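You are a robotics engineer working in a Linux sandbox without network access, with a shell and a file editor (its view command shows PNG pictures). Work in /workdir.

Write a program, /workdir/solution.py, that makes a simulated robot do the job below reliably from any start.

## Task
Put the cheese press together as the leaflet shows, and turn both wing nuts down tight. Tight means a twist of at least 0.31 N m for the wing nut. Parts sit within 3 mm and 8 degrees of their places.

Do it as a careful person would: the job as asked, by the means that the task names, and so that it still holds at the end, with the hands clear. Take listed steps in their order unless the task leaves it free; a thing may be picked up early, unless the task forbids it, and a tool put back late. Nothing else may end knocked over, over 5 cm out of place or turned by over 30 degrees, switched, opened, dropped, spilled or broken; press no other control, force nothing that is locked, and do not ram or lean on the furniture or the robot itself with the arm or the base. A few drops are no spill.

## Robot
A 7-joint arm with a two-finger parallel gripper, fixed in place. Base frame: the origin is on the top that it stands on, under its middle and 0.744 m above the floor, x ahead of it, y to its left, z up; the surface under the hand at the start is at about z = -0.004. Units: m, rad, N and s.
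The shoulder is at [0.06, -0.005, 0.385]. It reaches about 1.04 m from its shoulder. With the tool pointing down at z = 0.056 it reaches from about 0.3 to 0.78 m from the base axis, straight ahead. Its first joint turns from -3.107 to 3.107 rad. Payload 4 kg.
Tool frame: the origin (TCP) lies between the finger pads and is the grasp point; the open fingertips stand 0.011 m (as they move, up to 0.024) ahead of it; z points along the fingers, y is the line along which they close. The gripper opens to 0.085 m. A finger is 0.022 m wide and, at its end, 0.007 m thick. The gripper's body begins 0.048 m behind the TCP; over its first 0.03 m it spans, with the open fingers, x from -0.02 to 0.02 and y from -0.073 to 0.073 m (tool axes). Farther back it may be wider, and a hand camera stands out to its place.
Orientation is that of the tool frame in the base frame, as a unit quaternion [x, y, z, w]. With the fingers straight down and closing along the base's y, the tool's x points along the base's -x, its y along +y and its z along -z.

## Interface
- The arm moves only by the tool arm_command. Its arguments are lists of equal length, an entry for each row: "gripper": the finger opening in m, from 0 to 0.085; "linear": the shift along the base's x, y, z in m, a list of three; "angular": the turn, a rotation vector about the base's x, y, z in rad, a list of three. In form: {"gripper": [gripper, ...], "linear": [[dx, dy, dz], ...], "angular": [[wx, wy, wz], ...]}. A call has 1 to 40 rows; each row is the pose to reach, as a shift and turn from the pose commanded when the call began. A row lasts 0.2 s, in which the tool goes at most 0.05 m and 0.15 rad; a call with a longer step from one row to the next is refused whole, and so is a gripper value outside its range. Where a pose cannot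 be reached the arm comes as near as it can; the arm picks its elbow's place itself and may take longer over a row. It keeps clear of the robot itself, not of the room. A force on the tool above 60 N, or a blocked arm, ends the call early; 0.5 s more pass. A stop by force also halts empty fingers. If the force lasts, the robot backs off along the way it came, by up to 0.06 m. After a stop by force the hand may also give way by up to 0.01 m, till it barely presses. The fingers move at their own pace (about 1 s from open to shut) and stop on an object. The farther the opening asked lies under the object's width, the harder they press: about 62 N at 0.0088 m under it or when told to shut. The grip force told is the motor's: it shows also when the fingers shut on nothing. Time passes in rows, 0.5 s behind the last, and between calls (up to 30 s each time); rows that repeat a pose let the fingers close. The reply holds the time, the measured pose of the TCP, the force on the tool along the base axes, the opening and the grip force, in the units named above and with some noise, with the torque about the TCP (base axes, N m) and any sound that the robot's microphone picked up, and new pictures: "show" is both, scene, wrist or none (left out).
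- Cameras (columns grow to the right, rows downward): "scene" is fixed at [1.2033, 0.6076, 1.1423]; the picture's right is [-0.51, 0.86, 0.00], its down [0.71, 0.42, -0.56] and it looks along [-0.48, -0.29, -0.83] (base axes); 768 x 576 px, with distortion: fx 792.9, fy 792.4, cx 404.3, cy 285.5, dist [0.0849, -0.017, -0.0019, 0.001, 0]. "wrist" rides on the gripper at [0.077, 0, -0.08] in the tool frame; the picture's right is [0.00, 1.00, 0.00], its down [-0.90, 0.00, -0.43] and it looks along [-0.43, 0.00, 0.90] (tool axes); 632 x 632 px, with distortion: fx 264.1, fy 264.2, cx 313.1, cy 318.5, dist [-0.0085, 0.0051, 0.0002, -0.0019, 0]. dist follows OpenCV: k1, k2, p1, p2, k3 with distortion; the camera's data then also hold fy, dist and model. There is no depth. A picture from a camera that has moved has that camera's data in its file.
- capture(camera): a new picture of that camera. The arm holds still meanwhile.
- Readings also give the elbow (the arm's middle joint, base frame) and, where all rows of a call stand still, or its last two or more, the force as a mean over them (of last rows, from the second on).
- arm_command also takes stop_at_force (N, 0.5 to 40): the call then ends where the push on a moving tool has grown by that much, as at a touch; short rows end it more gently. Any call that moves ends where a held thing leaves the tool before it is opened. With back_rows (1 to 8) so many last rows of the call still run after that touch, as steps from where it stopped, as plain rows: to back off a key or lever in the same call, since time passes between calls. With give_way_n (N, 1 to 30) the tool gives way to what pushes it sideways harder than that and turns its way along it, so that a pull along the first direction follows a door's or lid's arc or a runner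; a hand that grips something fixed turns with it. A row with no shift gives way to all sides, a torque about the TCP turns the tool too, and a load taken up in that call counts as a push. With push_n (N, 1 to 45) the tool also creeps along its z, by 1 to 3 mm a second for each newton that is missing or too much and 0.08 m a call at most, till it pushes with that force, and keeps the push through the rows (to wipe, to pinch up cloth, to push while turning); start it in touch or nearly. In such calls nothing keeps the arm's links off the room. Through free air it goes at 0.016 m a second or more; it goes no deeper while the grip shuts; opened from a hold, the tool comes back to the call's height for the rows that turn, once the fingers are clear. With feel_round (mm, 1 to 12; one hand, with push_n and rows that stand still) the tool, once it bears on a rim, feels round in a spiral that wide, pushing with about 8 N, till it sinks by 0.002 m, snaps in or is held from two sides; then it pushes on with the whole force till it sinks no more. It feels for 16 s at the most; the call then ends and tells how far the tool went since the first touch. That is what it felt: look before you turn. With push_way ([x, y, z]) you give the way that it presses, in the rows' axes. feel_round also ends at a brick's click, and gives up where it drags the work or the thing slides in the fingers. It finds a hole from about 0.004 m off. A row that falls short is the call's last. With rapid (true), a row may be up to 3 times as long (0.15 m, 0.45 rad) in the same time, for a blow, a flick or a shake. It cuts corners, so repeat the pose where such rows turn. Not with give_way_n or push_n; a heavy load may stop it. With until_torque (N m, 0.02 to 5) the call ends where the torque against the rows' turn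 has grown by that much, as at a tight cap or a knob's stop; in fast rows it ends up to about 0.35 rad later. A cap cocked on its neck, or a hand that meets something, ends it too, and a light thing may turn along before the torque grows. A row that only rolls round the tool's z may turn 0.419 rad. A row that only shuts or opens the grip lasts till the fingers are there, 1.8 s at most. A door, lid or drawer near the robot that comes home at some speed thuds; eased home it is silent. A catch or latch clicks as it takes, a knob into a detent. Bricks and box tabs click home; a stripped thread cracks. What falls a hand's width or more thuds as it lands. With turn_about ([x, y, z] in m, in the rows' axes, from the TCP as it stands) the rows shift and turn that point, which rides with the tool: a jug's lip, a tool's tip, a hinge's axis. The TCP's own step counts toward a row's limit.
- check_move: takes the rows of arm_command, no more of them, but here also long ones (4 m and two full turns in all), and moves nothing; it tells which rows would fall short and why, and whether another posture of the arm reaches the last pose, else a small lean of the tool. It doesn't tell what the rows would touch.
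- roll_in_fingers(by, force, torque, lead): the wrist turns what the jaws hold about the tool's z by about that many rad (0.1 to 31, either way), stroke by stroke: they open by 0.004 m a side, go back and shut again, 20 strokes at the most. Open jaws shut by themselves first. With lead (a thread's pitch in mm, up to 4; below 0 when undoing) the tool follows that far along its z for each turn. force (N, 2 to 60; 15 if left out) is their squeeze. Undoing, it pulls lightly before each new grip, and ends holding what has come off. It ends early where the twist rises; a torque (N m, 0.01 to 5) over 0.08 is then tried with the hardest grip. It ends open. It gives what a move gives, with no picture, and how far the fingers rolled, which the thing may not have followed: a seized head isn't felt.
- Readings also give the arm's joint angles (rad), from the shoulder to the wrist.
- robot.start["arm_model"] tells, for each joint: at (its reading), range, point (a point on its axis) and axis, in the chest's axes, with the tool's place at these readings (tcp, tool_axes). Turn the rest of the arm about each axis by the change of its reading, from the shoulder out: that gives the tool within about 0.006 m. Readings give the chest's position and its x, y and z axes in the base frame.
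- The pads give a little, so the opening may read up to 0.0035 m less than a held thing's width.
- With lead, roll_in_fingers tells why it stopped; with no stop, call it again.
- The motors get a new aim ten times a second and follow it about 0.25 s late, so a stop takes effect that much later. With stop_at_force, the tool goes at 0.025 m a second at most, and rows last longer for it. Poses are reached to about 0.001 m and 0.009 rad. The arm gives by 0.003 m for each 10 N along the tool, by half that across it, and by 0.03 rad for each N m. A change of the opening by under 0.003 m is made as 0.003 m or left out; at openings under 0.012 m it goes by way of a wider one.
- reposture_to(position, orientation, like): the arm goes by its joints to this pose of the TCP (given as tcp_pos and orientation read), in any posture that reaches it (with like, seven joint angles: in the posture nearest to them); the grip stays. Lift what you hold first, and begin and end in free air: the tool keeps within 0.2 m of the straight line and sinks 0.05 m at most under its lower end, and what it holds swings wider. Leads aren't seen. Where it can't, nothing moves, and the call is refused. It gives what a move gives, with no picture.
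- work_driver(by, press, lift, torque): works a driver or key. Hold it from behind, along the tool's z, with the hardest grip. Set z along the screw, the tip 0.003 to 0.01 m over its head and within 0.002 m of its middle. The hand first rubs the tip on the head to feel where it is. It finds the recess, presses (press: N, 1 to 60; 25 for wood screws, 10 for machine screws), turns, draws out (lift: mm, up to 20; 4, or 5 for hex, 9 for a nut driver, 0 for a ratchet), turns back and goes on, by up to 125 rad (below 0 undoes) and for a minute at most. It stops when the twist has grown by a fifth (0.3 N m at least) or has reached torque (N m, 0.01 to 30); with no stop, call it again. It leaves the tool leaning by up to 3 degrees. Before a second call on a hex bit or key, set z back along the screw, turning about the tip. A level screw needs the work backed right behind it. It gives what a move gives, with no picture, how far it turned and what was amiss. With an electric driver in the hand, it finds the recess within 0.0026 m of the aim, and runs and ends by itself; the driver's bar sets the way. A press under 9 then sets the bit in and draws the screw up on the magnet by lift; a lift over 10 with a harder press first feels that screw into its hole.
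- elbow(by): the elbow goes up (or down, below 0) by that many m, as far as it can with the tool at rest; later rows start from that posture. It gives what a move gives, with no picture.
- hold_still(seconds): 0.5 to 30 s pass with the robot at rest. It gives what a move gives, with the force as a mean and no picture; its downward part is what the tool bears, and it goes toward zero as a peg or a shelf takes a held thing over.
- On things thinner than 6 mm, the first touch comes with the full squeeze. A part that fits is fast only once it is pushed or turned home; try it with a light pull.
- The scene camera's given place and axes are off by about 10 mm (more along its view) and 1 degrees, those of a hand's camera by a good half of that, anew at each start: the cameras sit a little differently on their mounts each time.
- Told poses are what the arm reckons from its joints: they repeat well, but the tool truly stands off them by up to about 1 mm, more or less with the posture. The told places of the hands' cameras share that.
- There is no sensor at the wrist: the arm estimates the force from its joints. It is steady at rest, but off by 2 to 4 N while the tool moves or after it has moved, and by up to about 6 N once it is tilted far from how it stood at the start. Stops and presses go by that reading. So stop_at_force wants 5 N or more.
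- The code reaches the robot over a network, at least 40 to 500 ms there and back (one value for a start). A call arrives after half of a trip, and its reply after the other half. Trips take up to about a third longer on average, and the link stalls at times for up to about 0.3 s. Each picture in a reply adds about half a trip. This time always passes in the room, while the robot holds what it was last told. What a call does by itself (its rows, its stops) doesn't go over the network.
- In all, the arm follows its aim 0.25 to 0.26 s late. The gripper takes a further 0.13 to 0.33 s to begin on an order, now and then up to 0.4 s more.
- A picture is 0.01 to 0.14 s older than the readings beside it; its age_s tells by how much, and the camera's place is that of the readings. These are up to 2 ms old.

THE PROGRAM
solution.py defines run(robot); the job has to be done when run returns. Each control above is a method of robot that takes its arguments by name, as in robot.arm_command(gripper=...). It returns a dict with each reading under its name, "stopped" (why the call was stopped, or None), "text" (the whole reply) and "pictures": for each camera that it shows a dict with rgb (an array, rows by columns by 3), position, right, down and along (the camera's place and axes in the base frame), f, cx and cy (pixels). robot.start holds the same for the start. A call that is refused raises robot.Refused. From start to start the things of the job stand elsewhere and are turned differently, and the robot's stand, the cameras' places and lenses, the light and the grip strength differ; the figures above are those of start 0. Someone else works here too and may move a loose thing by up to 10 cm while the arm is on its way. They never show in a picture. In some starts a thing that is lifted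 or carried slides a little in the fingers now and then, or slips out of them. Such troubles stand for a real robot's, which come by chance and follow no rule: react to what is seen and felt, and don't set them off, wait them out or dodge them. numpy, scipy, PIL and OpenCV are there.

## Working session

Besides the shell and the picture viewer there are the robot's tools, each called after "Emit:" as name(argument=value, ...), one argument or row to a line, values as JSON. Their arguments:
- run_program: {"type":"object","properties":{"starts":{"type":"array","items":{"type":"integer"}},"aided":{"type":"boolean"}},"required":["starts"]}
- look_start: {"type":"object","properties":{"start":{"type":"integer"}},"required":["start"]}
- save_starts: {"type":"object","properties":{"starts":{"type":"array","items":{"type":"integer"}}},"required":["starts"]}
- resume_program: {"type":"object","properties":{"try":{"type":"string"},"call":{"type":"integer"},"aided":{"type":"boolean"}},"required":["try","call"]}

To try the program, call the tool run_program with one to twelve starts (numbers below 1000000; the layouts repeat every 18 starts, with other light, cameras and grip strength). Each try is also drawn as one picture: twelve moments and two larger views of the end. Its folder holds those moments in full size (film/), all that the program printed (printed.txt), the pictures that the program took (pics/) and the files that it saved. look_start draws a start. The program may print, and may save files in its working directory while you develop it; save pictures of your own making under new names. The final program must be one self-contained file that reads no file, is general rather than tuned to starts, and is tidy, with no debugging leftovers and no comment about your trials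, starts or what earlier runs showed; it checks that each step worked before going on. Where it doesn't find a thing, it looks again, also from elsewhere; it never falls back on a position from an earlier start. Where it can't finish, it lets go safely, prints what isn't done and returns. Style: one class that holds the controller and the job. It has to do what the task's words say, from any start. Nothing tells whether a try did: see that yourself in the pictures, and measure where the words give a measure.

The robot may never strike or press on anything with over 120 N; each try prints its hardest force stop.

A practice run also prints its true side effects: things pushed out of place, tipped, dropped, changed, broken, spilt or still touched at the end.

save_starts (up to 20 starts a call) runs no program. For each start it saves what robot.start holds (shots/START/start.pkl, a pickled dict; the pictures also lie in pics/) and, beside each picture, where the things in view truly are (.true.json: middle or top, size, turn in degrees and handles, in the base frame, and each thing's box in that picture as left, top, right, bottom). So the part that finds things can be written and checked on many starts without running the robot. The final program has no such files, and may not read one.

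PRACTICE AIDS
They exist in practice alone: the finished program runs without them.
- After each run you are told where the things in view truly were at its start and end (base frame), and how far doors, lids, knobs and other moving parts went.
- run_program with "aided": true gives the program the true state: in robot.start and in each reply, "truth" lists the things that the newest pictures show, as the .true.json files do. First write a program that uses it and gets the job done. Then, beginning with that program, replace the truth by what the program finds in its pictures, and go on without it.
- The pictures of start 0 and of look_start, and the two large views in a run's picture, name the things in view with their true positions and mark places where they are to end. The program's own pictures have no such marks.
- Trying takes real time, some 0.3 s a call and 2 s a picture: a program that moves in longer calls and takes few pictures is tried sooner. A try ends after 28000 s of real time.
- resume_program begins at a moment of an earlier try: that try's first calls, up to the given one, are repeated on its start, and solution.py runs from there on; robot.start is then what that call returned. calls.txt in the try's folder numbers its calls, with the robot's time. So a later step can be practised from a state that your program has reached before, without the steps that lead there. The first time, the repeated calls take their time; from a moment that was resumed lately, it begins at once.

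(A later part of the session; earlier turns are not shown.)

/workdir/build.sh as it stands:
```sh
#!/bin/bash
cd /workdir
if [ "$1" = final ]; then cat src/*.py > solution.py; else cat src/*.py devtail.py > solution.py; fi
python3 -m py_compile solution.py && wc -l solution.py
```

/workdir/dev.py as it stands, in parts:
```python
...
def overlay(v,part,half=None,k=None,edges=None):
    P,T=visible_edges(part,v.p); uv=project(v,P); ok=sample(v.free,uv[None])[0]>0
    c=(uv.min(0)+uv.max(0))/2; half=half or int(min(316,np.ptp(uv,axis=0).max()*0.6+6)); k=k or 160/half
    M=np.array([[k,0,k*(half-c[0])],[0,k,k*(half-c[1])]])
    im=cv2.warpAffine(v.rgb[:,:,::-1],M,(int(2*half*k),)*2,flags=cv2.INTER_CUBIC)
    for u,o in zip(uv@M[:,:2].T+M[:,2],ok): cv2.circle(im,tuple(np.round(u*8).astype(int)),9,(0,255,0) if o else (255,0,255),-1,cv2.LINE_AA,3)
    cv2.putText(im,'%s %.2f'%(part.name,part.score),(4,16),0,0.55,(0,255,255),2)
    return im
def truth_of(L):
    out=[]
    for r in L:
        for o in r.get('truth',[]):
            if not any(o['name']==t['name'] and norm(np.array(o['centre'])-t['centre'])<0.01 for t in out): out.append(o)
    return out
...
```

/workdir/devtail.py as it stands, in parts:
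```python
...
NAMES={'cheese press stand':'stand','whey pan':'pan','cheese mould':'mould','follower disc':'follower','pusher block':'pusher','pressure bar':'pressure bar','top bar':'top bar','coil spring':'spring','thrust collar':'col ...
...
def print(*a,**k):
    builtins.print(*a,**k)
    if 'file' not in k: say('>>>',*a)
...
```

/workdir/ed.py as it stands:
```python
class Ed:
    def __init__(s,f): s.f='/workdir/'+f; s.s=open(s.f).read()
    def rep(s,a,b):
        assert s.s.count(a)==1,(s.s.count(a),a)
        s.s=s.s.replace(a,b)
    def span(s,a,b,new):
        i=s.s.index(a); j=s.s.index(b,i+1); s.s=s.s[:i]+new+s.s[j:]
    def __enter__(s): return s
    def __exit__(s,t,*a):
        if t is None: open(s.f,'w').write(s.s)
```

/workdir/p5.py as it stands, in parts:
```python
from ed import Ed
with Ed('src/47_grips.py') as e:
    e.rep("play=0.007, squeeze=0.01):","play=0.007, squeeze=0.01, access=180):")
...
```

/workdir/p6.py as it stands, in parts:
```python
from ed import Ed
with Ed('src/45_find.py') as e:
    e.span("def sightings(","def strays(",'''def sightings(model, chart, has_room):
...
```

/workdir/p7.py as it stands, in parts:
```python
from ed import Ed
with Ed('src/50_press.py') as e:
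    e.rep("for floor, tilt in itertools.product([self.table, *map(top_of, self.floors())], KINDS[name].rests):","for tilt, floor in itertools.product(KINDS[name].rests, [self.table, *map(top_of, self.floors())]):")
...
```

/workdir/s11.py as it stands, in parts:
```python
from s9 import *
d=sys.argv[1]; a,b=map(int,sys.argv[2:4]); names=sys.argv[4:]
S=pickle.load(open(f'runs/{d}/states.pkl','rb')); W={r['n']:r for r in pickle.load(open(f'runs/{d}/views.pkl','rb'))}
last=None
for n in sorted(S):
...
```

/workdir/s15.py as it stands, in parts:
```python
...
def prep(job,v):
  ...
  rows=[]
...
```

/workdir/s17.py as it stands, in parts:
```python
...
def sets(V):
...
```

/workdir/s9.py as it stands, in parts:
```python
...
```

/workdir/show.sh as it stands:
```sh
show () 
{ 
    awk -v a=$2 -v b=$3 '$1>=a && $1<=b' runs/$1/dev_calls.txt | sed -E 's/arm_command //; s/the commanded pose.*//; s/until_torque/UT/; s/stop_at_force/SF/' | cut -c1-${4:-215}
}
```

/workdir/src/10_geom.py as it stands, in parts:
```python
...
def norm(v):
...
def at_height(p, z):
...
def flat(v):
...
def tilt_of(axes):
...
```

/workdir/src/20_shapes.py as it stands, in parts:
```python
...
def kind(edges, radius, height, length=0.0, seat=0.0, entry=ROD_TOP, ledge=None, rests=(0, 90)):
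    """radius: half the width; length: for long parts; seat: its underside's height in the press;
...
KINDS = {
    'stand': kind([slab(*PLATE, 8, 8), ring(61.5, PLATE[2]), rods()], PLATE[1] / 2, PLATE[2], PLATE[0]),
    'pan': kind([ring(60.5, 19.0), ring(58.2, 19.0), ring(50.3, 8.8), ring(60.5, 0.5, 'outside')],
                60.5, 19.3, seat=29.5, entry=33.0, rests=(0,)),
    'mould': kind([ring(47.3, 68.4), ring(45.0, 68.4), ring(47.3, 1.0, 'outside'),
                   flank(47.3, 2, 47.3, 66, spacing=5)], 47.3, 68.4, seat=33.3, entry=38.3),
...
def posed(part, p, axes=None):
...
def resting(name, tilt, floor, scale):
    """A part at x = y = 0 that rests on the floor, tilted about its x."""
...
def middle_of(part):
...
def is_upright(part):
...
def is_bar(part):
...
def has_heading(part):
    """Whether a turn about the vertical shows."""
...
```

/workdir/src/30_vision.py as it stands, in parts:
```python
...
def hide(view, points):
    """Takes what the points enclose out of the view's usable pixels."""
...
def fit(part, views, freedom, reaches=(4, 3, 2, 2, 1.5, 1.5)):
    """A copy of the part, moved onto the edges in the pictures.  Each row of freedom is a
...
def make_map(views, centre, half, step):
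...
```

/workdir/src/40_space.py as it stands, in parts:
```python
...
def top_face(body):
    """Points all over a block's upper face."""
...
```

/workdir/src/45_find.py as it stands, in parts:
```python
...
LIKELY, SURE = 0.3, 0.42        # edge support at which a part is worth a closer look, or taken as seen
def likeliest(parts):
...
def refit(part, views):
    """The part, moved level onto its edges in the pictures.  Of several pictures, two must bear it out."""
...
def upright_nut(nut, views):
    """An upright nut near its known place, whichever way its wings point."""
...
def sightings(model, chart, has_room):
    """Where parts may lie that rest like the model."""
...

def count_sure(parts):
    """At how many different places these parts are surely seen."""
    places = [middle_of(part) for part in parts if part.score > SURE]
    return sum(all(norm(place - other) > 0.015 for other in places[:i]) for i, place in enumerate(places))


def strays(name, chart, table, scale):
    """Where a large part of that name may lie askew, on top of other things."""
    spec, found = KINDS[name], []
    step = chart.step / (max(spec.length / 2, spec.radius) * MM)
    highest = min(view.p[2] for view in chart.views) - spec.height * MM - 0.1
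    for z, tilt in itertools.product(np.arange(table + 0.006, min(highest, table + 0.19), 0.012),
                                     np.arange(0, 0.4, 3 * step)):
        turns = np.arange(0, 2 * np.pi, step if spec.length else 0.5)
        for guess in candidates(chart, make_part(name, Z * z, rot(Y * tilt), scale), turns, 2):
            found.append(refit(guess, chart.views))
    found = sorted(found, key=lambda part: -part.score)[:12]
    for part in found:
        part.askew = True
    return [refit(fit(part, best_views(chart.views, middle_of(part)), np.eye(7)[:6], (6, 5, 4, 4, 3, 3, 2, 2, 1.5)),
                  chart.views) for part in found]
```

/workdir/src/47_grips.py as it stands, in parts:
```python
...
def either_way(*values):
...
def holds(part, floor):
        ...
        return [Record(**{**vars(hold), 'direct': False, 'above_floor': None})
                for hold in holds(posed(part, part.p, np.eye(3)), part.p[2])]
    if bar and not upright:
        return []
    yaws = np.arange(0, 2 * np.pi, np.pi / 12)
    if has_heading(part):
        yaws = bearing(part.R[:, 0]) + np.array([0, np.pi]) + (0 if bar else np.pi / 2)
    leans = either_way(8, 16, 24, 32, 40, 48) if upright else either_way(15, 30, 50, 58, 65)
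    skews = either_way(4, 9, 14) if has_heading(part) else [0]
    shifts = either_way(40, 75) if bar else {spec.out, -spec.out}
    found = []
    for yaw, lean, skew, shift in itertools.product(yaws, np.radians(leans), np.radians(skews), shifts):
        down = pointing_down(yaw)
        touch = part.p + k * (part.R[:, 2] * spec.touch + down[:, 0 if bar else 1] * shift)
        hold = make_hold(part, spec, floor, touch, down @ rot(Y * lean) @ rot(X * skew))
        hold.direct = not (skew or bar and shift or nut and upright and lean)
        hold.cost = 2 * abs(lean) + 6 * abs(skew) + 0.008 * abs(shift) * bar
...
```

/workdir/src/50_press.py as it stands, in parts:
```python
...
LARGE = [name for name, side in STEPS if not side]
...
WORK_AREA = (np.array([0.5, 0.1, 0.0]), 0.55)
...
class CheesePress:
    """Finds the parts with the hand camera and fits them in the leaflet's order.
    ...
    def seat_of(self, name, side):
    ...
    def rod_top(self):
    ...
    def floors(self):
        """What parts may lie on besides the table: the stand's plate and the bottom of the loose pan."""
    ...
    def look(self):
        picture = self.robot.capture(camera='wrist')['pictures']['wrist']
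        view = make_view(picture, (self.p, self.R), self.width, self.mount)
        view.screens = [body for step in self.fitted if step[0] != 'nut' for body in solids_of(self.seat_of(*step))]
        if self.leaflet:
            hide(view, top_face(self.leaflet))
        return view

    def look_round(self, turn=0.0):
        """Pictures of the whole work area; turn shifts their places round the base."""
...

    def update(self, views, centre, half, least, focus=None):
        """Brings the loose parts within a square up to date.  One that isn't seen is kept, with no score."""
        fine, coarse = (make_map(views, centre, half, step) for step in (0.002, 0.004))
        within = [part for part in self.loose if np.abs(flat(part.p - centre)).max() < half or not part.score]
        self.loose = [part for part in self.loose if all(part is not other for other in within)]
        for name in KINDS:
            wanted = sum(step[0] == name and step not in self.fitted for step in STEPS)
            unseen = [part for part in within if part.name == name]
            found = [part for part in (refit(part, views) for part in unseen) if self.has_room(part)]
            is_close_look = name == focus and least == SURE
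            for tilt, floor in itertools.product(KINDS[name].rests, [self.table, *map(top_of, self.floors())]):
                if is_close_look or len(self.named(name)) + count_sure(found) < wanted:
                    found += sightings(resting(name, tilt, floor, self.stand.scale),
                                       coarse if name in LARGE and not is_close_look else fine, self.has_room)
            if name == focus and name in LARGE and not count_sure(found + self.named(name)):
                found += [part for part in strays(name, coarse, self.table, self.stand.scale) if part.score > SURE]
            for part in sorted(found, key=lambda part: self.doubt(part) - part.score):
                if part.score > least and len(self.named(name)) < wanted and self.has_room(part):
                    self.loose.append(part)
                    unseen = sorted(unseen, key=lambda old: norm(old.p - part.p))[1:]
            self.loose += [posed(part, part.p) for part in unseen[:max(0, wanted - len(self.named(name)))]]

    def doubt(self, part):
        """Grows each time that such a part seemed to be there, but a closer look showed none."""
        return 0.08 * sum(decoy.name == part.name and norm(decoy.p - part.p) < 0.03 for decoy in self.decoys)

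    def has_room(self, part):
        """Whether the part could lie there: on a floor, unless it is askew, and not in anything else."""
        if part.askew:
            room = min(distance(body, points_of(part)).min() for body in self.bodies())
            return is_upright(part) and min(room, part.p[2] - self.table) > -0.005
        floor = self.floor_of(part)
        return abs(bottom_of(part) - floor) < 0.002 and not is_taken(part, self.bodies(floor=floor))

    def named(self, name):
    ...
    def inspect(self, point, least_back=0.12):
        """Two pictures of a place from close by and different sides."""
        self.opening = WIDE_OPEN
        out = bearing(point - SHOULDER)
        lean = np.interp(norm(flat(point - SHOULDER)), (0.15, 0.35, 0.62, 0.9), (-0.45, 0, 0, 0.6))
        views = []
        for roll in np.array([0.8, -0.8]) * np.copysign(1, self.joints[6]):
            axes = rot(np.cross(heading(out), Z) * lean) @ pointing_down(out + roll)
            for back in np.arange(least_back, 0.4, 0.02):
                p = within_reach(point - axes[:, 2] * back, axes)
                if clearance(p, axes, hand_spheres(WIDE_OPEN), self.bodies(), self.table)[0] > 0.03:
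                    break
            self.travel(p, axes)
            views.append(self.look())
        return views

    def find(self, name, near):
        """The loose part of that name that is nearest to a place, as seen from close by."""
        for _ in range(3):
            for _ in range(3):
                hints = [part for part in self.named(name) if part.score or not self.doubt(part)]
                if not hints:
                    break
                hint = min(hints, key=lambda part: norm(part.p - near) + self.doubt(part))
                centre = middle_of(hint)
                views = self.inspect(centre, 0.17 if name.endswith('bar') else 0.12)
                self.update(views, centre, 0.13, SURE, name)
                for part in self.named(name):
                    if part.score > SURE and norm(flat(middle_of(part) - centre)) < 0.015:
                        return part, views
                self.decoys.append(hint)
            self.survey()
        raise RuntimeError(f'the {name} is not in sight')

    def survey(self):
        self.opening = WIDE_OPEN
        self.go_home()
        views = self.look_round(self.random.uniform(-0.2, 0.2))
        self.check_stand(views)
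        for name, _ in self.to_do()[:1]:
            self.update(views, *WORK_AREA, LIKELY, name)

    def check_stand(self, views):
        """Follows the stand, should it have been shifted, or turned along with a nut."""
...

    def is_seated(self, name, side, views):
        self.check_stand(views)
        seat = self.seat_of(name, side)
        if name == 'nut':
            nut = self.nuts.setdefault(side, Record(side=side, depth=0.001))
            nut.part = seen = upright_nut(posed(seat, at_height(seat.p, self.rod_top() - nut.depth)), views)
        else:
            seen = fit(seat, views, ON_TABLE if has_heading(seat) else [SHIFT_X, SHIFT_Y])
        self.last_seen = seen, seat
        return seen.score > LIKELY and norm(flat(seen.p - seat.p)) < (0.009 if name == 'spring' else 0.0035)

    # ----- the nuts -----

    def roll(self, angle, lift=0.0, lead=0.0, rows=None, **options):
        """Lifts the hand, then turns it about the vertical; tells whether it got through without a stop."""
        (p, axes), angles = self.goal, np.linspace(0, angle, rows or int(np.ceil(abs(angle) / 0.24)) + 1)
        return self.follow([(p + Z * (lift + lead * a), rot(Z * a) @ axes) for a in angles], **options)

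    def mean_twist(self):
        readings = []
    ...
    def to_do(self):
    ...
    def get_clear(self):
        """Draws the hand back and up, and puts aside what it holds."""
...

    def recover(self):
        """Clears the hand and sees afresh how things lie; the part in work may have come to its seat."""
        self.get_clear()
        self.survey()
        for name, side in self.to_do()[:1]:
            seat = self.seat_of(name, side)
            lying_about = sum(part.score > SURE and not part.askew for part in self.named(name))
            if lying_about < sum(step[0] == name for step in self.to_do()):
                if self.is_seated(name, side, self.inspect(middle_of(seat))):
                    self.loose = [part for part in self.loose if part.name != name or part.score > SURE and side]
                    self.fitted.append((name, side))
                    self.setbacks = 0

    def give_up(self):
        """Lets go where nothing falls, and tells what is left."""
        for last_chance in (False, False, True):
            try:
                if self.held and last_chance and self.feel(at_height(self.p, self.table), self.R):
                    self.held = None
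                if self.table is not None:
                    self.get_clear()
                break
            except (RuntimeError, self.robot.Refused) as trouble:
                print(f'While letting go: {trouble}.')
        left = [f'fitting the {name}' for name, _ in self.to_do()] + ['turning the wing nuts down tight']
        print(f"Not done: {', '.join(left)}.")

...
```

```bash
cd /workdir && sed -n 24,75p runs/034_start19/log.txt | cut -c1-170; . ./show.sh; show 030_start15 361 371 230;  show 030_start28 412 419 230; show 030_start9 330 337 230
```

```text
[114]   aim [449.5 112.1  62.5] stand [396.9  78.9] -0.02 deg sc 0.46 q [ 0.2   0.82 -0.26  2.02  0.86  0.44  0.91]
[118]   lowered: off [ 1.2 -0.3  1.2]
[122]   seated True sc 0.53 [ 1.2 -0.1  0. ] (err [-1.2 -0.3  1.3] yaw 165 tilt 0)
[122] ===== ('mould', 0) t 244.8
[126] found mould [597.1 -14.8  31.1] yaw 0 tilt 0 sc 0.57 (err [0.1 0.2 1.1] yaw 0 tilt 0)
[126]   pick direct True lean 0 skew 0 yaw 0 p [ 0.  48.3 72.3]
[134]   held w 4.4 (2.4) hold [ 0.1 48.3 72.3] q [ 0.04  0.92 -0.02  1.52  0.02  0.7  -0.08]
[136]   aim [372.7 120.6 102.4] stand [396.8  78.7] 0.03 deg sc 0.46 q [ 0.18  0.2  -0.22  1.99  0.05  0.96  0.1 ]
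[139]   aim [372.7 120.5 102.4] stand [396.8  78.6] 0.05 deg sc 0.45 q [ 0.29  0.63 -0.1   2.23  0.18  0.28 -0.02]
[141]   lowered: off [-0.   0.2 -0.4]
[144]   seated True sc 0.50 [-0.6 -0.   0. ] (err [-0.3 -0.3  1. ] yaw 30 tilt 0)
[144] ===== ('follower', 0) t 291.5
[148] found follower [717.1   5.6  21.6] yaw 0 tilt 0 sc 0.62 (err [ 0.1 -0.4  0.6] yaw -180 tilt 0)
[148]   pick direct True lean 0 skew 0 yaw -60 p [ 0.   0.  54.9]
[155]   held w 29.6 (29.7) hold [ 0.  -0.  54.9] q [ 0.09  1.18  0.23  0.94 -0.26  1.04 -0.92]
[156]    ! {'heard': 'thud'}
[156]    ! STOP dev drop
[156] >>> Setback: the follower slipped out of the fingers.
[156] RECOVER t 320.0
[174] SURVEY [('fol', 0.51), ('pus', 0.48), ('pre', 0.56), ('top', 0.5), ('spr', 0.66), ('spr', 0.57), ('nut', 0.41), ('nut', 0.38), ('col', 0.53), ('col', 0.46)]
[174] ===== ('follower', 0) t 344.9
[178] found follower [567.2  32.4  21.6] yaw 0 tilt 0 sc 0.63 (err [-0.8 -0.6  0.6] yaw -137 tilt 0)
[178]   pick direct True lean 0 skew 0 yaw 0 p [ 0.   0.  54.9]
[185]    ! STOP stopped in row 3: the held thing left the tool; the commanded pose is now the measured one
[185] >>> Setback: the follower slipped out of the fingers.
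[185] RECOVER t 375.9
[205] SURVEY [('fol', 0.49), ('pus', 0.46), ('pre', 0.55), ('top', 0.51), ('spr', 0.65), ('spr', 0.54), ('nut', 0.41), ('nut', 0.37), ('col', 0.54), ('col', 0.47)]
[205] ===== ('follower', 0) t 409.3
[209] found follower [566.7  32.1  21.6] yaw 0 tilt 0 sc 0.62 (err [-0.3 -0.9  0.6] yaw -135 tilt 0)
[209]   pick direct True lean 0 skew 0 yaw -30 p [ 0.   0.  54.9]
[216]   held w 29.6 (29.7) hold [ 0.1 -0.1 55. ] q [ 0.09  0.91  0.04  1.64 -0.04  0.58 -0.55]
[218]   aim [397.   79.1  89.3] stand [396.9  79. ] 0.43 deg sc 0.49 q [-0.01  0.25 -0.29  2.    0.09  0.9   0.46]
[220]    ! {'heard': 'thud'}
[220]    ! STOP dev drop
[220] >>> Setback: the follower slipped out of the fingers.
[220] RECOVER t 449.0
[238] SURVEY [('fol', 0.51), ('pus', 0.46), ('pre', 0.56), ('top', 0.5), ('spr', 0.62), ('spr', 0.6), ('nut', 0.41), ('nut', 0.37), ('col', 0.56), ('col', 0.48)]
[242]   seated True sc 0.41 [-0.4 -0.9  0. ] (err [0.5 0.2 0.7] yaw -57 tilt 0)
[242] ===== ('pusher', 0) t 500.7
[246] found pusher [713.3  97.8  39.5] yaw 0 tilt 0 sc 0.52 (err [ 0.3 -0.2  0.5] yaw -92 tilt 0)
[246]   pick direct True lean 0 skew 0 yaw 15 p [ 0.   0.  73.9]
[254]   held w 45.1 (45.6) hold [-0.2 -0.1 74.2] q [ 0.07  1.18 -0.2   0.91  0.2   1.07  0.02]
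[256]   aim [396.5  79.1 117.1] stand [396.6  79.2] 0.39 deg sc 0.43 q [-0.14  0.24 -0.45  1.95  0.12  0.98  0.43]
[259]   aim [396.5  78.9 117.1] stand [396.6  79.1] 0.46 deg sc 0.44 q [-0.01  0.52 -0.32  2.15  0.31  0.52  0.25]
[261]   lowered: off [-0.4  0.1 -0.3]
[265]   seated True sc 0.55 [-0.8  0.1  0. ] (err [ 0.9 -0.3  1.1] yaw -62 tilt 0)
[265] ===== ('pressure bar', 0) t 547.4
[269] found pressure bar [830.7  54.7   4.4] yaw 90 tilt 0 sc 0.50 (err [-0.3 -1.3  0.4] yaw -90 tilt 0)
[269]   pick direct False lean 0 skew 14 yaw 90 p [-0.   4.6 28.7]
[278]   held w 35.3 (33.8) hold [-0.   4.8 30.7] q [-0.04  1.38 -0.43  0.66  0.54  0.92  1.29]
[278]   set down pressure bar [675.   50.    4.4] yaw -23 tilt 0 sc 0.00
[280]    ! STOP dev drop
361 2 {} t 809.8 [0.686, 0.2124, 0.0314] F [0.98, -0.95, -3.84] T [-0.38, -0.24, -0.04] w 0.0533 0.1 q [ 0.9   1.48  0.28  1.12  1.09  1.   -2.46]  
362 1 {} t 811.0 [0.6872, 0.2119, 0.0323] F [1.0, -1.3, -4.2] T [-0.54, -0.44, -0.03] w 0.0533 0.1 q [ 0.89  1.48  0.28  1.11  1.09  1.02 -2.44]  
363 10 {'SF': 7} t 813.8 [0.7064, 0.1932, 0.0181] F [1.0, 0.0, -3.6] T [-0.49, -0.17, 0.1] w 0.0533 0.1 q [ 0.85  1.52  0.3   1.07  1.1   0.99 -2.44]  
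364 4 {'SF': 7} t 815.5 [0.7068, 0.1943, 0.0171] F [0.2, -0.6, 1.5] T [-0.5, -0.19, 0.03] w 0.0533 0.4 q [ 0.86  1.52  0.3   1.06  1.1   0.99 -2.44]  
365 1 {} t 816.5 [0.7059, 0.1938, 0.0175] F [1.8, -0.3, -3.6] T [-0.42, -0.18, 0.07] w 0.0533 0.1 q [ 0.86  1.52  0.3   1.08  1.1   0.98 -2.44]  
366 2 {} t 817.7 [0.7061, 0.1939, 0.018] F [1.62, -0.24, -3.71] T [-0.42, -0.21, 0.07] w 0.0533 0.1 q [ 0.86  1.52  0.3   1.07  1.1   0.98 -2.44]  
367 2 {} t 819.6 [0.7061, 0.1939, 0.018] F [1.54, -0.23, -3.58] T [-0.45, -0.19, 0.05] w 0.0427 50.2 q [ 0.86  1.52  0.3   1.07  1.1   0.98 -2.44]  
368 3 {} t 821.1 [0.7068, 0.1936, 0.0382] F [1.0, -0.3, -4.7] T [-0.26, -0.33, -0.08] w 0.0427 50.5 q [ 0.85  1.47  0.28  1.11  1.12  0.99 -2.44]  
369 30 {} t 827.9 [0.6546, 0.1739, 0.2243] F [1.9, -0.7, -2.4] T [0.01, 0.18, 0.12] w 0.0427 50.5 q [ 1.03  0.82  0.79  1.89  2.5  -0.01 -1.9 ]  
370 15 {} t 830.0 [0.6394, 0.1686, 0.2231] F [1.9, -0.3, -3.1] T [-0.24, 0.02, -0.07] w 0.0331 0.1 q [ 1.09  1.    1.07  1.5   2.67 -0.79 -1.81] stopped in row 7: the held thing left the tool; 
371 2 {} t 831.6 [0.6397, 0.1684, 0.223] F [1.77, 0.07, -2.91] T [-0.3, 0.02, -0.13] w 0.0533 0.1 q [ 1.09  1.    1.07  1.5   2.67 -0.78 -1.81]  
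412 10 {'SF': 7} t 829.9 [0.7061, 0.1928, 0.018] F [-0.5, -0.6, 2.5] T [0.5, 0.41, 0.01] w 0.0539 0.1 q [ 0.83  1.52  0.26  1.05  1.12  1.03 -2.45]  
413 4 {'SF': 7} t 831.8 [0.7064, 0.194, 0.0159] F [-0.2, -1.1, 3.3] T [0.48, 0.42, -0.1] w 0.0539 0.2 q [ 0.84  1.53  0.26  1.03  1.12  1.03 -2.44] stopped in row 4: the force on the tool changed by as much as was aske 
414 1 {} t 832.6 [0.7054, 0.193, 0.0168] F [1.1, 2.3, 2.1] T [0.3, 0.41, -0.46] w 0.0539 0.0 q [ 0.83  1.51  0.26  1.07  1.13  1.01 -2.45]  
415 1 {} t 833.4 [0.7066, 0.1937, 0.0173] F [-1.5, 1.1, 0.9] T [0.2, 0.18, -0.04] w 0.0539 0.0 q [ 0.83  1.52  0.25  1.05  1.12  1.02 -2.44]  
416 1 {} t 834.2 [0.7066, 0.1941, 0.0174] F [-0.2, 0.7, 2.2] T [0.35, 0.37, -0.07] w 0.0539 0.1 q [ 0.83  1.52  0.26  1.04  1.12  1.03 -2.44]  
417 2 {} t 836.0 [0.7056, 0.1934, 0.0177] F [0.9, -0.05, 1.46] T [0.36, 0.34, -0.13] w 0.044 48.6 q [ 0.84  1.52  0.26  1.05  1.12  1.03 -2.44]  
418 3 {} t 837.3 [0.7062, 0.1934, 0.0376] F [-0.9, 0.8, 0.5] T [0.18, 0.14, -0.09] w 0.044 48.2 q [ 0.84  1.48  0.26  1.09  1.12  1.02 -2.43]  
419 30 {} t 843.0 [0.6656, 0.1779, 0.2258] F [1.1, -0.2, 2.3] T [0.17, 0.4, -0.06] w 0.0341 0.0 q [ 0.92  0.83  0.53  2.    2.42  0.48 -2.15] stopped in row 26: the held thing left the tool; 
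330 1 {} t 728.2 [0.5369, 0.1885, 0.0263] F [-1.4, -0.8, -1.0] T [-0.44, -0.83, -0.48] w 0.0568 0.0 q [ 1.12  1.39  0.27  1.57  1.1   0.95 -2.83]  
331 10 {'SF': 7} t 731.0 [0.5562, 0.1696, 0.0139] F [-2.2, 0.0, -0.6] T [-0.45, -0.7, -0.3] w 0.0568 0.0 q [ 1.08  1.42  0.29  1.56  1.14  0.92 -2.85]  
332 4 {'SF': 7} t 732.7 [0.5558, 0.1696, 0.012] F [-2.1, -0.4, 0.1] T [-0.38, -0.63, -0.27] w 0.0568 0.2 q [ 1.08  1.43  0.29  1.55  1.14  0.92 -2.85] stopped in row 4: the force on the tool changed by as much as was aske 
333 1 {} t 733.7 [0.5561, 0.1686, 0.013] F [-1.8, -0.7, -1.4] T [-0.43, -0.86, -0.32] w 0.0568 0.0 q [ 1.08  1.43  0.29  1.56  1.14  0.92 -2.85]  
334 2 {} t 735.7 [0.5561, 0.1688, 0.0133] F [-1.88, -0.45, -1.15] T [-0.42, -0.83, -0.34] w 0.0465 68.2 q [ 1.08  1.43  0.29  1.56  1.14  0.92 -2.85]  
335 3 {} t 737.1 [0.5564, 0.1683, 0.0329] F [-0.9, -0.7, -2.3] T [-0.41, -0.85, -0.5] w 0.0465 67.9 q [ 1.08  1.38  0.3   1.59  1.14  0.92 -2.84]  
336 28 {} t 743.5 [0.5365, 0.1955, 0.2245] F [3.1, 1.3, 1.5] T [0.14, 0.35, 0.31] w 0.0465 68.3 q [ 0.02  1.16 -0.49  0.81 -0.01  1.77 -0.75]  
337 6 {} t 745.4 [0.5362, 0.1957, 0.051] F [1.0, 0.6, 2.6] T [0.08, 0.05, 0.35] w 0.036 0.1 q [ 0.03  1.42 -0.45  0.79  0.05  1.55 -0.66] stopped in row 6: the held thing left the tool; 
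```

```bash
cd /workdir && sed -n '/^\[31[0-9]\]/,$p' runs/034_start26/log.txt | cut -c1-170 | head -60; python3 s11.py 034_start26 330 400 collar | cut -c1-250
```

```text
[312]   seated True sc 0.64 [0.2 0.2 0. ] (err [-0.9 -0.2  1.3] yaw 5 tilt 1)
[312] ===== ('collar', 1) t 623.7
[317] found collar [675.1 274.6   2. ] yaw -23 tilt 0 sc 0.67 (err [ 0.1 -0.4  1. ] yaw 73 tilt 0)
[317]   pick direct True lean 0 skew 0 yaw -15 p [ 0.   0.  25.5]
[326]   held w 22.8 (22.8) hold [ 0.3  0.  25.2] q [ 0.42  1.27  0.01  0.83 -0.01  1.04 -0.68]
[328]   aim [471.7 123.5 210.3] stand [381.1 116. ] 4.73 deg sc 0.60 q [ 0.17  0.47 -0.16  1.79  0.09  0.89 -0.17]
[330]    ! STOP dev drop
[330] >>> Setback: the collar slipped out of the fingers.
[330] RECOVER t 658.2
[348] SURVEY [('nut', 0.54), ('nut', 0.5), ('col', 0.69), ('col', 0.44)]
[348] ===== ('collar', 1) t 683.6
[352] found collar [739.2 175.1   2. ] yaw 0 tilt 0 sc 0.68 (err [-0.8  0.1  1. ] yaw 99 tilt 0)
[352]   pick direct True lean 0 skew 0 yaw 15 p [ 0.   0.  25.5]
[361]   held w 22.8 (22.8) hold [-0.1 -0.  24.3] q [ 0.24  1.36 -0.04  0.6   0.04  1.18 -0.  ]
[363]   aim [471.  124.1 209.4] stand [380.8 116.3] 4.97 deg sc 0.46 q [ 0.28  0.46 -0.02  1.79  0.02  0.89 -0.23]
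[366]   aim [471.  124.1 209.4] stand [380.9 116.1] 5.08 deg sc 0.50 q [ 0.27  0.5  -0.03  1.82  0.01  0.83 -0.21]
[368]   lowered: off [0.5 0.3 3.4]
[371]   seated False sc 0.27 [ 0.6 -0.4  0. ] (err [-0.9  0.1  1.3] yaw 94 tilt 0)
[371] >>> Setback: the collar is not seen on its seat.
[371] RECOVER t 727.0
[389] SURVEY [('nut', 0.54), ('nut', 0.5), ('col', 0.46), ('col', 0.42)]
[393]   seated True sc 0.37 [-0.4  0.4  0. ] (err [-0.5 -0.3  1.3] yaw 94 tilt 0)
[393] ===== ('collar', -1) t 766.9
[413] SURVEY [('nut', 0.53), ('nut', 0.5), ('col', 0.37)]
[434] SURVEY [('nut', 0.53), ('nut', 0.5), ('col', 0.41)]
[457] SURVEY [('nut', 0.54), ('nut', 0.52), ('col', 0.32)]
[457] >>> Setback: the collar is not in sight.
[457] RECOVER t 896.0
[475] SURVEY [('nut', 0.54), ('nut', 0.49), ('col', 0.41)]
[479]   seated False sc 0.22 [ 0.1 -0.8  0. ] (err [-181.3  -15.2    1.3] yaw 94 tilt 0)
[479] ===== ('collar', -1) t 942.5
[500] SURVEY [('nut', 0.55), ('nut', 0.51), ('col', 0.63)]
[529] SURVEY [('nut', 0.53), ('nut', 0.51), ('col', 0.44)]
[553] SURVEY [('nut', 0.53), ('nut', 0.49), ('col', 0.46)]
[553] >>> Setback: the collar is not in sight.
[553] RECOVER t 1086.4
[571] SURVEY [('nut', 0.53), ('nut', 0.48), ('col', 0.0)]
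[575]   seated False sc 0.23 [ 0.1 -0.9  0. ] (err [-181.2  -15.2    1.3] yaw 94 tilt 0)
[575] ===== ('collar', -1) t 1128.4
[599] SURVEY [('nut', 0.53), ('nut', 0.5), ('col', 0.34)]
[621] SURVEY [('nut', 0.53), ('nut', 0.49), ('col', 0.42)]
[649] SURVEY [('nut', 0.52), ('nut', 0.48), ('col', 0.39)]
[649] >>> Setback: the collar is not in sight.
[649] RECOVER t 1271.9
[666] SURVEY [('nut', 0.52), ('nut', 0.5), ('col', 0.33)]
[670]   seated False sc 0.22 [-0.1 -0.9  0. ] (err [-181.3  -15.1    1.3] yaw 94 tilt 0)
[670] ===== ('collar', -1) t 1316.3
[694] SURVEY [('nut', 0.54), ('nut', 0.51), ('col', 0.4)]
[725] SURVEY [('col', 0.48), ('nut', 0.53), ('nut', 0.5)]
[747] SURVEY [('nut', 0.52), ('nut', 0.48), ('col', 0.43)]
[747] >>> Setback: the collar is not in sight.
[747] RECOVER t 1454.6
[765] SURVEY [('nut', 0.54), ('nut', 0.51), ('col', 0.36)]
[769]   seated False sc 0.20 [ 0.1 -0.8  0. ] (err [-181.4  -15.4    1.3] yaw 94 tilt 0)
[769] ===== ('collar', -1) t 1496.6
[792] SURVEY [('nut', 0.53), ('nut', 0.49), ('col', 0.32)]
[815] SURVEY [('nut', 0.53), ('nut', 0.5), ('col', 0.38)]
[836] SURVEY [('nut', 0.53), ('nut', 0.49), ('col', 0.37)]
[836] >>> Setback: the collar is not in sight.
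[836] RECOVER t 1623.5
330  [('col', [738, 175, 2], 0, 0.0)] TRUE 
348 look_round [('col', [738, 175, 2], 0, 0.69), ('col', [636, 611, 9], 90, 0.44)] TRUE [([0.74, 0.175, 0.001], 99.0, 0), ([0.473, 0.124, 0.187], 94.0, 1)]
354 pick_up [('col', [636, 611, 9], 90, 0.44), ('col', [739, 175, 2], 0, 0.68)] TRUE [([0.74, 0.175, 0.001], 99.0, 0), ([0.473, 0.124, 0.187], 94.0, 1)]
363 aim [('col', [636, 611, 9], 90, 0.44)] TRUE [([0.472, 0.124, 0.233], 88.0, 0), ([0.473, 0.124, 0.187], 94.0, 1)]
391 inspect [('col', [621, 573, 9], 90, 0.46), ('col', [432, -315, 9], 90, 0.42)] TRUE [([0.472, 0.124, 0.196], 87.0, 0), ([0.472, 0.124, 0.188], 94.0, 0)]
393 inspect [('col', [621, 573, 9], 90, 0.46)] TRUE [([0.472, 0.124, 0.196], 87.0, 0), ([0.472, 0.124, 0.188], 94.0, 0)]
```

```bash
cd /workdir && cp -r src /tmp/src_bak2 && cat > p8.py <<'E'
from ed import Ed
with Ed('src/45_find.py') as e:
    e.span('def count_sure(parts):','def strays','''def count_places(parts):
    places = [middle_of(part) for part in parts]
    return sum(all(norm(place - other) > 0.015 for other in places[:i]) for i, place in enumerate(places))


''')
with Ed('src/47_grips.py') as e:
    e.rep("either_way(4, 9, 14) if has_heading(part) else [0]","either_way(4, 9, 14) if has_heading(part) and upright else [0]")
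with Ed('src/50_press.py') as e:
    e.rep('''        if self.leaflet:
            hide(view, top_face(self.leaflet))
        return view
''','''        self.hide_leaflet(view)
        return view

    def hide_leaflet(self, view):
        """Its drawings must not be taken for parts."""
        if self.leaflet:
            face = top_face(self.leaflet)
            hide(view, face[face[:, 2] > self.table + 0.025])
''')
    e.rep('''        if self.leaflet:
            self.scenery.append(self.leaflet)
            for view in views:
                hide(view, top_face(self.leaflet))
''','''        self.scenery += [self.leaflet] if self.leaflet else []
        for view in views:
            self.hide_leaflet(view)
''')
    e.span('    def update(self','    def has_room','''    def update(self, views, centre, half, least, focus=None):
        """Brings the loose parts within a square up to date.  One that isn't seen is kept, with no score."""
        fine, coarse = (make_map(views, centre, half, step) for step in (0.002, 0.004))
        within = [part for part in self.loose if np.abs(flat(part.p - centre)).max() < half or not part.score]
        self.loose = [part for part in self.loose if all(part is not other for other in within)]
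        for name in KINDS:
            wanted = sum(step[0] == name for step in self.to_do())
            unseen = [part for part in within if part.name == name]
            found = [part for part in (refit(part, views) for part in unseen) if self.has_room(part)]
            is_close_look = name == focus and half < WORK_AREA[1]
            for tilt, floor in itertools.product(KINDS[name].rests, [self.table, *map(top_of, self.floors())]):
                if is_close_look or len(self.named(name)) + self.count_sure(found) < wanted:
                    chart = coarse if name in LARGE and tilt and not is_close_look else fine
                    found += sightings(resting(name, tilt, floor, self.stand.scale), chart, self.has_room)
            if name == focus and name in LARGE and not self.count_sure(found + self.named(name)):
                found += [part for part in strays(name, coarse, self.table, self.stand.scale) if part.score > SURE]
            for part in sorted(found, key=self.credit, reverse=True):
                if part.score > least and len(self.named(name)) < wanted and self.has_room(part):
                    self.loose.append(part)
                    unseen = sorted(unseen, key=lambda old: norm(old.p - part.p))[1:]
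            self.loose += [posed(part, part.p) for part in unseen[:max(0, wanted - len(self.named(name)))]]

    def doubt(self, part):
        """Grows each time that such a part seemed to be there, but a closer look showed none."""
        return 0.06 * sum(decoy.name == part.name and norm(decoy.p - part.p) < 0.03 for decoy in self.decoys)

    def credit(self, part):
        """The part's score, less the doubt, and less where it rests in a way that is rare for its kind."""
        return part.score - self.doubt(part) - 0.15 * (not is_upright(part) and part.name not in ('nut', 'spring'))

    def count_sure(self, parts):
        return count_places([part for part in parts if self.credit(part) > SURE])

''')
    e.rep('"""Two pictures of a place from close by and different sides."""','"""Pictures of a place from close by and three sides."""')
    e.rep("np.array([0.8, -0.8]) * np.copysign","np.array([1.3, 0, -1.3]) * np.copysign")
    e.span('    def find(self','    def survey','''    def find(self, name, near):
        """The loose part of that name that is nearest to a place, as seen from close by.
        The longer the search, the fainter the part may look."""
        for least in np.linspace(SURE, LIKELY + 0.04, 3):
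            for _ in range(3):
                hints = [part for part in self.named(name) if part.score or not self.doubt(part)]
                if not hints:
                    break
                hint = min(hints, key=lambda part: norm(part.p - near) + 2 * (part.score - self.credit(part)))
                centre = middle_of(hint)
                views = self.inspect(centre, 0.17 if is_bar(hint) else 0.12)
                self.update(views, centre, 0.13, least, name)
                for part in self.named(name):
                    if part.score > least and norm(flat(middle_of(part) - centre)) < 0.015:
                        return part, views
                self.decoys.append(hint)
            self.survey()
        raise RuntimeError(f'the {name} is not in sight')

''')
    e.span('    def is_seated','    # ----- the nuts','''    def is_seated(self, name, side, views):
        """Whether the part is seen in its place; the bars rock on the pusher, and what they bear with them."""
        self.check_stand(views)
        seat = self.seat_of(name, side)
        if name == 'nut':
            nut = self.nuts.setdefault(side, Record(side=side, depth=0.001))
            nut.part = seen = upright_nut(posed(seat, at_height(seat.p, self.rod_top() - nut.depth)), views)
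        else:
            freedom = np.eye(7)[:6 if is_bar(seat) else 3]
            seen = likeliest(fit(posed(seat, seat.p + Z * z), views, freedom) for z in either_way(0.003))
        self.last_seen = seen, seat
        return (seen.score > LIKELY + 0.07 * (name == 'nut')
                and norm(flat(seen.p - seat.p)) < (0.009 if name == 'spring' else 0.0035))

''')
    e.span('    def recover','    def give_up','''    def recover(self):
        """Clears the hand and sees afresh how things lie.  The part in work may have been guided to its seat."""
        self.get_clear()
        self.survey()
        for name, side in self.to_do()[:1]:
            middle = middle_of(self.seat_of(name, side))
            if name not in ('pan', 'mould') and self.is_seated(name, side, self.inspect(middle)):
                spare = sorted(self.named(name), key=self.credit, reverse=True)[:int(side > 0)]
                self.loose = [part for part in self.loose if part.name != name] + spare
                self.fitted.append((name, side))
                self.setbacks = 0

''')
E
python3 p8.py && ./build.sh && cat > s29.py <<'E'
from s17 import *
import collections
# is_seated on all looks at the press, for the step in work: true / false scores
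S=collections.defaultdict(list)
for d in sys.argv[1:]:
    V=load_views(d); ST=pickle.load(open(f'runs/{d}/states.pkl','rb'))
    G=[[n] for n in V if V.who(n)=='insert']+[ns for k,ns in sets(V) if k=='inspect']
    cnt=collections.Counter()
    for ns in G:
        job=CheesePress.__new__(CheesePress); job.leaflet=None; vars(job).update(pickle.loads(ST[ns[-1]])); job.stand_views=[]
        if not job.to_do(): continue
        steps=job.to_do()[:1]
        if len(ns)==1 and len(job.to_do())>1: steps=job.to_do()[:2]
        for name,side in steps:
            seat=job.seat_of(name,side)
            if len(ns)==2 and norm(flat(V.r[ns[0]]['tool'][0]-seat.p))>0.05: continue
            T=[o for o in truth_of([V.r[n] for n in ns]) if NAMES.get(o['name'])==name and norm(middle_of(seat)-o['centre'])<0.012]
            cnt[name,bool(T),len(ns)]+=1
            if cnt[name,bool(T),len(ns)]>3: continue
            vs=[prep(job,V[n]) for n in ns]
            r=job.is_seated(name,side,vs); seen=job.last_seen[0]
            S[name,bool(T),len(ns)].append((round(seen.score,2),round(norm(flat(seen.p-seat.p))*1000,1),round((seen.p-seat.p)[2]*1000,1),r))
            if r!=bool(T): print('WRONG',d,ns,name,side,S[name,bool(T),len(ns)][-1])
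            job.fitted.append((name,side))
for k in sorted(S):
    a=np.array(S[k]); print(k,len(a),'score',a[:,0].min(),np.median(a[:,0]),a[:,0].max(),'off',a[:,1].max(),'z',a[:,2].min(),a[:,2].max())
E
time python3 s29.py $(ls runs | grep -E '^03[04]')
```

```text
1839 solution.py
WRONG 030_start11 [114] mould 0 (0.32, np.float64(2.1), np.float64(-3.8), np.True_)
WRONG 030_start11 [136] follower 0 (0.32, np.float64(1.7), np.float64(-2.4), np.True_)
WRONG 030_start13 [151] follower 0 (0.33, np.float64(2.6), np.float64(-3.9), np.True_)
WRONG 030_start13 [338] collar 1 (0.4, np.float64(0.5), np.float64(8.5), np.True_)
WRONG 030_start14 [101] follower 0 (0.31, np.float64(2.3), np.float64(-3.8), np.True_)
WRONG 030_start14 [230] top bar 0 (0.3, np.float64(1.3), np.float64(-1.7), np.True_)
WRONG 030_start14 [252] collar 1 (0.34, np.float64(1.5), np.float64(7.7), np.True_)
WRONG 030_start15 [80] mould 0 (0.32, np.float64(1.7), np.float64(-4.9), np.True_)
WRONG 030_start15 [255] collar 1 (0.41, np.float64(0.7), np.float64(9.6), np.True_)
WRONG 030_start15 [255] collar -1 (0.32, np.float64(3.2), np.float64(-0.5), np.True_)
WRONG 030_start28 [80] mould 0 (0.32, np.float64(0.5), np.float64(-5.7), np.True_)
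WRONG 030_start28 [80] follower 0 (0.3, np.float64(1.0), np.float64(7.9), np.True_)
WRONG 030_start28 [103] follower 0 (0.33, np.float64(1.7), np.float64(-3.1), np.True_)
WRONG 030_start28 [289] top bar 0 (0.6, np.float64(2.2), np.float64(-2.3), np.True_)
WRONG 030_start28 [334] collar 1 (0.33, np.float64(1.0), np.float64(1.7), np.True_)
WRONG 030_start5 [173] follower 0 (0.31, np.float64(2.6), np.float64(9.8), np.True_)
WRONG 030_start6 [109] follower 0 (0.31, np.float64(2.1), np.float64(-3.7), np.True_)
WRONG 030_start6 [226] top bar 0 (0.31, np.float64(1.5), np.float64(-1.2), np.True_)
WRONG 030_start6 [272] collar -1 (0.33, np.float64(3.2), np.float64(0.8), np.True_)
WRONG 030_start8 [105] follower 0 (0.32, np.float64(1.5), np.float64(-4.7), np.True_)
WRONG 030_start8 [219] top bar 0 (0.31, np.float64(0.5), np.float64(-3.3), np.True_)
WRONG 030_start8 [263] collar 1 (0.3, np.float64(0.6), np.float64(4.0), np.True_)
WRONG 030_start8 [263] collar -1 (0.36, np.float64(3.4), np.float64(2.1), np.True_)
WRONG 030_start9 [250] collar 1 (0.33, np.float64(0.2), np.float64(3.0), np.True_)
WRONG 034_start24 [103] follower 0 (0.31, np.float64(1.6), np.float64(-3.5), np.True_)
WRONG 034_start25 [323] collar -1 (0.31, np.float64(0.7), np.float64(0.4), np.True_)
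WRONG 034_start26 [78] follower 0 (0.31, np.float64(1.6), np.float64(10.9), np.True_)
WRONG 034_start26 [312] collar 1 (0.39, np.float64(0.7), np.float64(-3.8), np.True_)
WRONG 034_start34 [151] follower 0 (0.33, np.float64(1.9), np.float64(-5.2), np.True_)
('collar', False, 1) 31 score 0.0 0.29 0.41 off 5.2 z -3.8 9.6
('collar', False, 2) 3 score 0.24 0.25 0.26 off 1.9 z -5.3 3.7
('collar', True, 1) 1 score 0.5 0.5 0.5 off 3.1 z 10.4 10.4
('follower', False, 1) 33 score 0.24 0.3 0.33 off 7.7 z -5.2 12.0
('follower', False, 2) 1 score 0.18 0.18 0.18 off 1.0 z 2.9 2.9
('mould', False, 1) 18 score 0.22 0.28 0.32 off 3.4 z -6.9 0.3
('mould', False, 2) 4 score 0.25 0.28 0.28 off 0.9 z -4.7 -1.0
('nut', False, 1) 30 score 0.0 0.29 0.4 off 14.7 z -3.8 12.0
('nut', False, 2) 10 score 0.24 0.27 0.3 off 12.8 z 0.9 9.5
('pan', True, 2) 2 score 0.31 0.315 0.32 off 0.6 z -3.7 -3.6
('pressure bar', False, 1) 29 score 0.15 0.18 0.23 off 3.4 z -7.9 7.8
('pressure bar', False, 2) 7 score 0.14 0.16 0.17 off 1.6 z -1.6 1.8
('pusher', False, 1) 30 score 0.1 0.175 0.25 off 3.0 z -8.5 5.5
('pusher', False, 2) 4 score 0.15 0.185 0.2 off 1.3 z -4.6 -3.6
('spring', False, 1) 36 score 0.0 0.11 0.28 off 4.8 z -9.3 3.7
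('top bar', False, 1) 17 score 0.16 0.25 0.6 off 7.6 z -5.5 6.5
real	8m11.378s
user	8m10.757s
sys	0m0.368s
```

```bash
cd /workdir && sed -n '/^\[27[0-9]\]/,/^\[31[0-9]\]/p' runs/030_start28/log.txt | cut -c1-170; cat > s30.py <<'E'
from s17 import *
d='030_start28'; V=load_views(d); ST=pickle.load(open(f'runs/{d}/states.pkl','rb'))
job=CheesePress.__new__(CheesePress); job.leaflet=None; vars(job).update(pickle.loads(ST[289])); job.stand_views=[]
print(job.fitted)
v=prep(job,V[289]); print(job.is_seated('top bar',0,[v])); s=job.last_seen[0]; print(np.degrees(tilt_of(s.R)),s.score)
cv2.imwrite('v/a1.png',overlay(v,s,316,1))
E
python3 s30.py
```

```text
[272] found spring [ 528.9 -129.8   17.2] yaw 0 tilt 0 sc 0.76 (err [-0.1  0.2  1.2] yaw -27 tilt 0)
[272]   pick direct True lean 0 skew 0 yaw -30 p [ 0.   0.  40.2]
[279]   held w 16.7 (17.4) hold [-0.3  0.2 39.5] q [-0.21  0.91  0.11  1.72 -0.17  0.52 -0.09]
[281]   aim [485.5  28.  175.6] stand [396.5  19.2] 5.60 deg sc 0.56 q [ 0.05  0.43 -0.01  1.79  0.01  0.92  0.04]
[284]   aim [485.5  27.9 175.6] stand [396.6  19.2] 5.59 deg sc 0.55 q [ 0.05  0.47 -0.01  1.82  0.01  0.86  0.03]
[286]   lowered: off [ 0.8 -0.2 -3. ]
[289]   seated True sc 0.61 [1.4 0.8 0. ] (err [ 0.  -0.   1.2] yaw 8 tilt 0)
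[289] ===== ('spring', -1) t 588.5
[293] found spring [796.8 -46.8  17.2] yaw 0 tilt 0 sc 0.69 (err [-0.2 -0.8  1.2] yaw -109 tilt 0)
[293]   pick direct True lean 8 skew 0 yaw 0 p [-2.3  0.  41.5]
[300]   held w 16.7 (17.4) hold [-2.4  0.  42. ] q [-0.05  1.31  0.04  0.69 -0.06  1.01  0.09]
[302]   aim [307.9  12.7 178.1] stand [396.8  19.2] 5.64 deg sc 0.58 q [ 0.76  0.1   0.61  2.29  0.1   0.82 -1.95]
[305]   aim [307.8  12.7 178.1] stand [396.7  19.2] 5.65 deg sc 0.58 q [ 0.74  0.16  0.6   2.33  0.06  0.72 -1.91]
[307]   lowered: off [ 0.2  0.1 -3. ]
[310]   seated True sc 0.65 [0.4 1.1 0. ] (err [ 0.3 -0.1  1.2] yaw 152 tilt 0)
[('pan', 0), ('mould', 0), ('follower', 0), ('pusher', 0), ('pressure bar', 0), ('spring', 1)]
True
0.5395873308371256 0.596392102285733
```

View /workdir/v/a1.png

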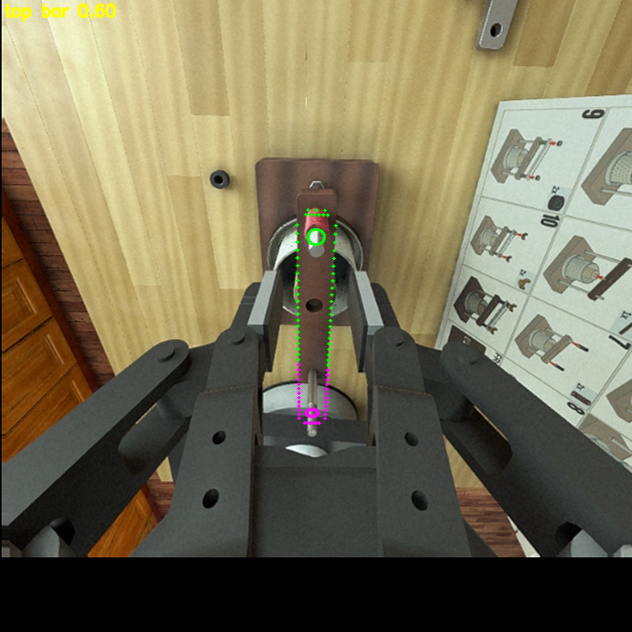

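```bash
cd /workdir && cat > s29.py <<'E'
from s17 import *
import collections
S=collections.defaultdict(list)
for d in sys.argv[1:]:
    V=load_views(d); ST=pickle.load(open(f'runs/{d}/states.pkl','rb'))
    G=[[n] for n in V if V.who(n)=='insert']+[ns for k,ns in sets(V) if k=='inspect']
    for ns in G:
        job=CheesePress.__new__(CheesePress); job.leaflet=None; vars(job).update(pickle.loads(ST[ns[-1]])); job.stand_views=[]; job.check_stand=lambda v:0
        if len(ns)==1: job.fitted=job.fitted[:-1]
        for name,side in job.to_do()[:1]:
            seat=job.seat_of(name,side)
            if len(ns)==2 and norm(flat(V.r[ns[0]]['tool'][0]-seat.p))>0.05: continue
            T=[o for o in truth_of([V.r[n] for n in ns]) if NAMES.get(o['name'])==name and norm(middle_of(seat)-o['centre'])<0.012]
            if not T: continue
            vs=[prep(job,V[n]) for n in ns]
            r=job.is_seated(name,side,vs); seen=job.last_seen[0]
            S[name,bool(T),len(ns)].append((round(seen.score,2),round(norm(flat(seen.p-seat.p))*1000,1),round((seen.p-seat.p)[2]*1000,1),r))
            if r!=bool(T) or len(ns)==2: print(r,d,ns,name,side,S[name,bool(T),len(ns)][-1][:3])
for k in sorted(S):
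    a=np.array(S[k]); print(k,len(a),'score',a[:,0].min(),np.median(a[:,0]),a[:,0].max(),'off',a[:,1].max(),'z',a[:,2].min(),a[:,2].max())
E
(python3 s29.py $(ls runs | grep -E '^030') > o1.txt &  python3 s29.py $(ls runs | grep -E '^034') > o2.txt; wait); cat o1.txt o2.txt | sed 's/np.float64//g'
```

```text
('collar', True, 1) 14 score 0.54 0.575 0.66 off 2.7 z -6.3 -1.3
('follower', True, 1) 10 score 0.57 0.635 0.69 off 1.5 z 0.8 4.9
('mould', True, 1) 10 score 0.54 0.6 0.69 off 1.7 z -0.4 1.5
('nut', True, 1) 14 score 0.51 0.565 0.62 off 3.2 z 1.7 4.3
('pan', True, 1) 10 score 0.58 0.655 0.71 off 2.0 z -1.4 1.1
('pressure bar', True, 1) 7 score 0.51 0.56 0.61 off 0.9 z -2.9 -2.2
('pusher', True, 1) 10 score 0.62 0.72 0.78 off 2.0 z -0.7 3.3
('spring', True, 1) 14 score 0.61 0.69 0.75 off 8.1 z -5.8 14.4
('top bar', True, 1) 7 score 0.62 0.68 0.73 off 1.8 z -1.4 0.0
False 034_start19 [353] spring 1 (0.64, (9.0), (19.8))
True 034_start19 [95, 97] pan 0 (0.32, (0.6), (-3.7))
True 034_start19 [99, 101] pan 0 (0.32, (0.7), (-3.6))
('collar', True, 1) 6 score 0.54 0.58 0.61 off 3.0 z -6.3 -2.7
('follower', True, 1) 5 score 0.54 0.61 0.65 off 1.4 z 1.4 4.9
('mould', True, 1) 5 score 0.53 0.55 0.66 off 1.9 z -0.8 2.7
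('nut', True, 1) 3 score 0.48 0.54 0.62 off 2.8 z -0.5 3.5
('pan', True, 1) 8 score 0.56 0.63 0.69 off 1.6 z -1.3 1.2
('pan', True, 2) 2 score 0.32 0.32 0.32 off 0.7 z -3.7 -3.6
('pressure bar', True, 1) 4 score 0.46 0.55 0.59 off 1.1 z -3.5 -1.8
('pusher', True, 1) 4 score 0.57 0.645 0.78 off 1.3 z 1.0 3.9
('spring', True, 1) 3 score 0.64 0.65 0.76 off 9.0 z 5.6 19.8
('top bar', True, 1) 4 score 0.6 0.62 0.66 off 1.0 z -4.2 2.3
```

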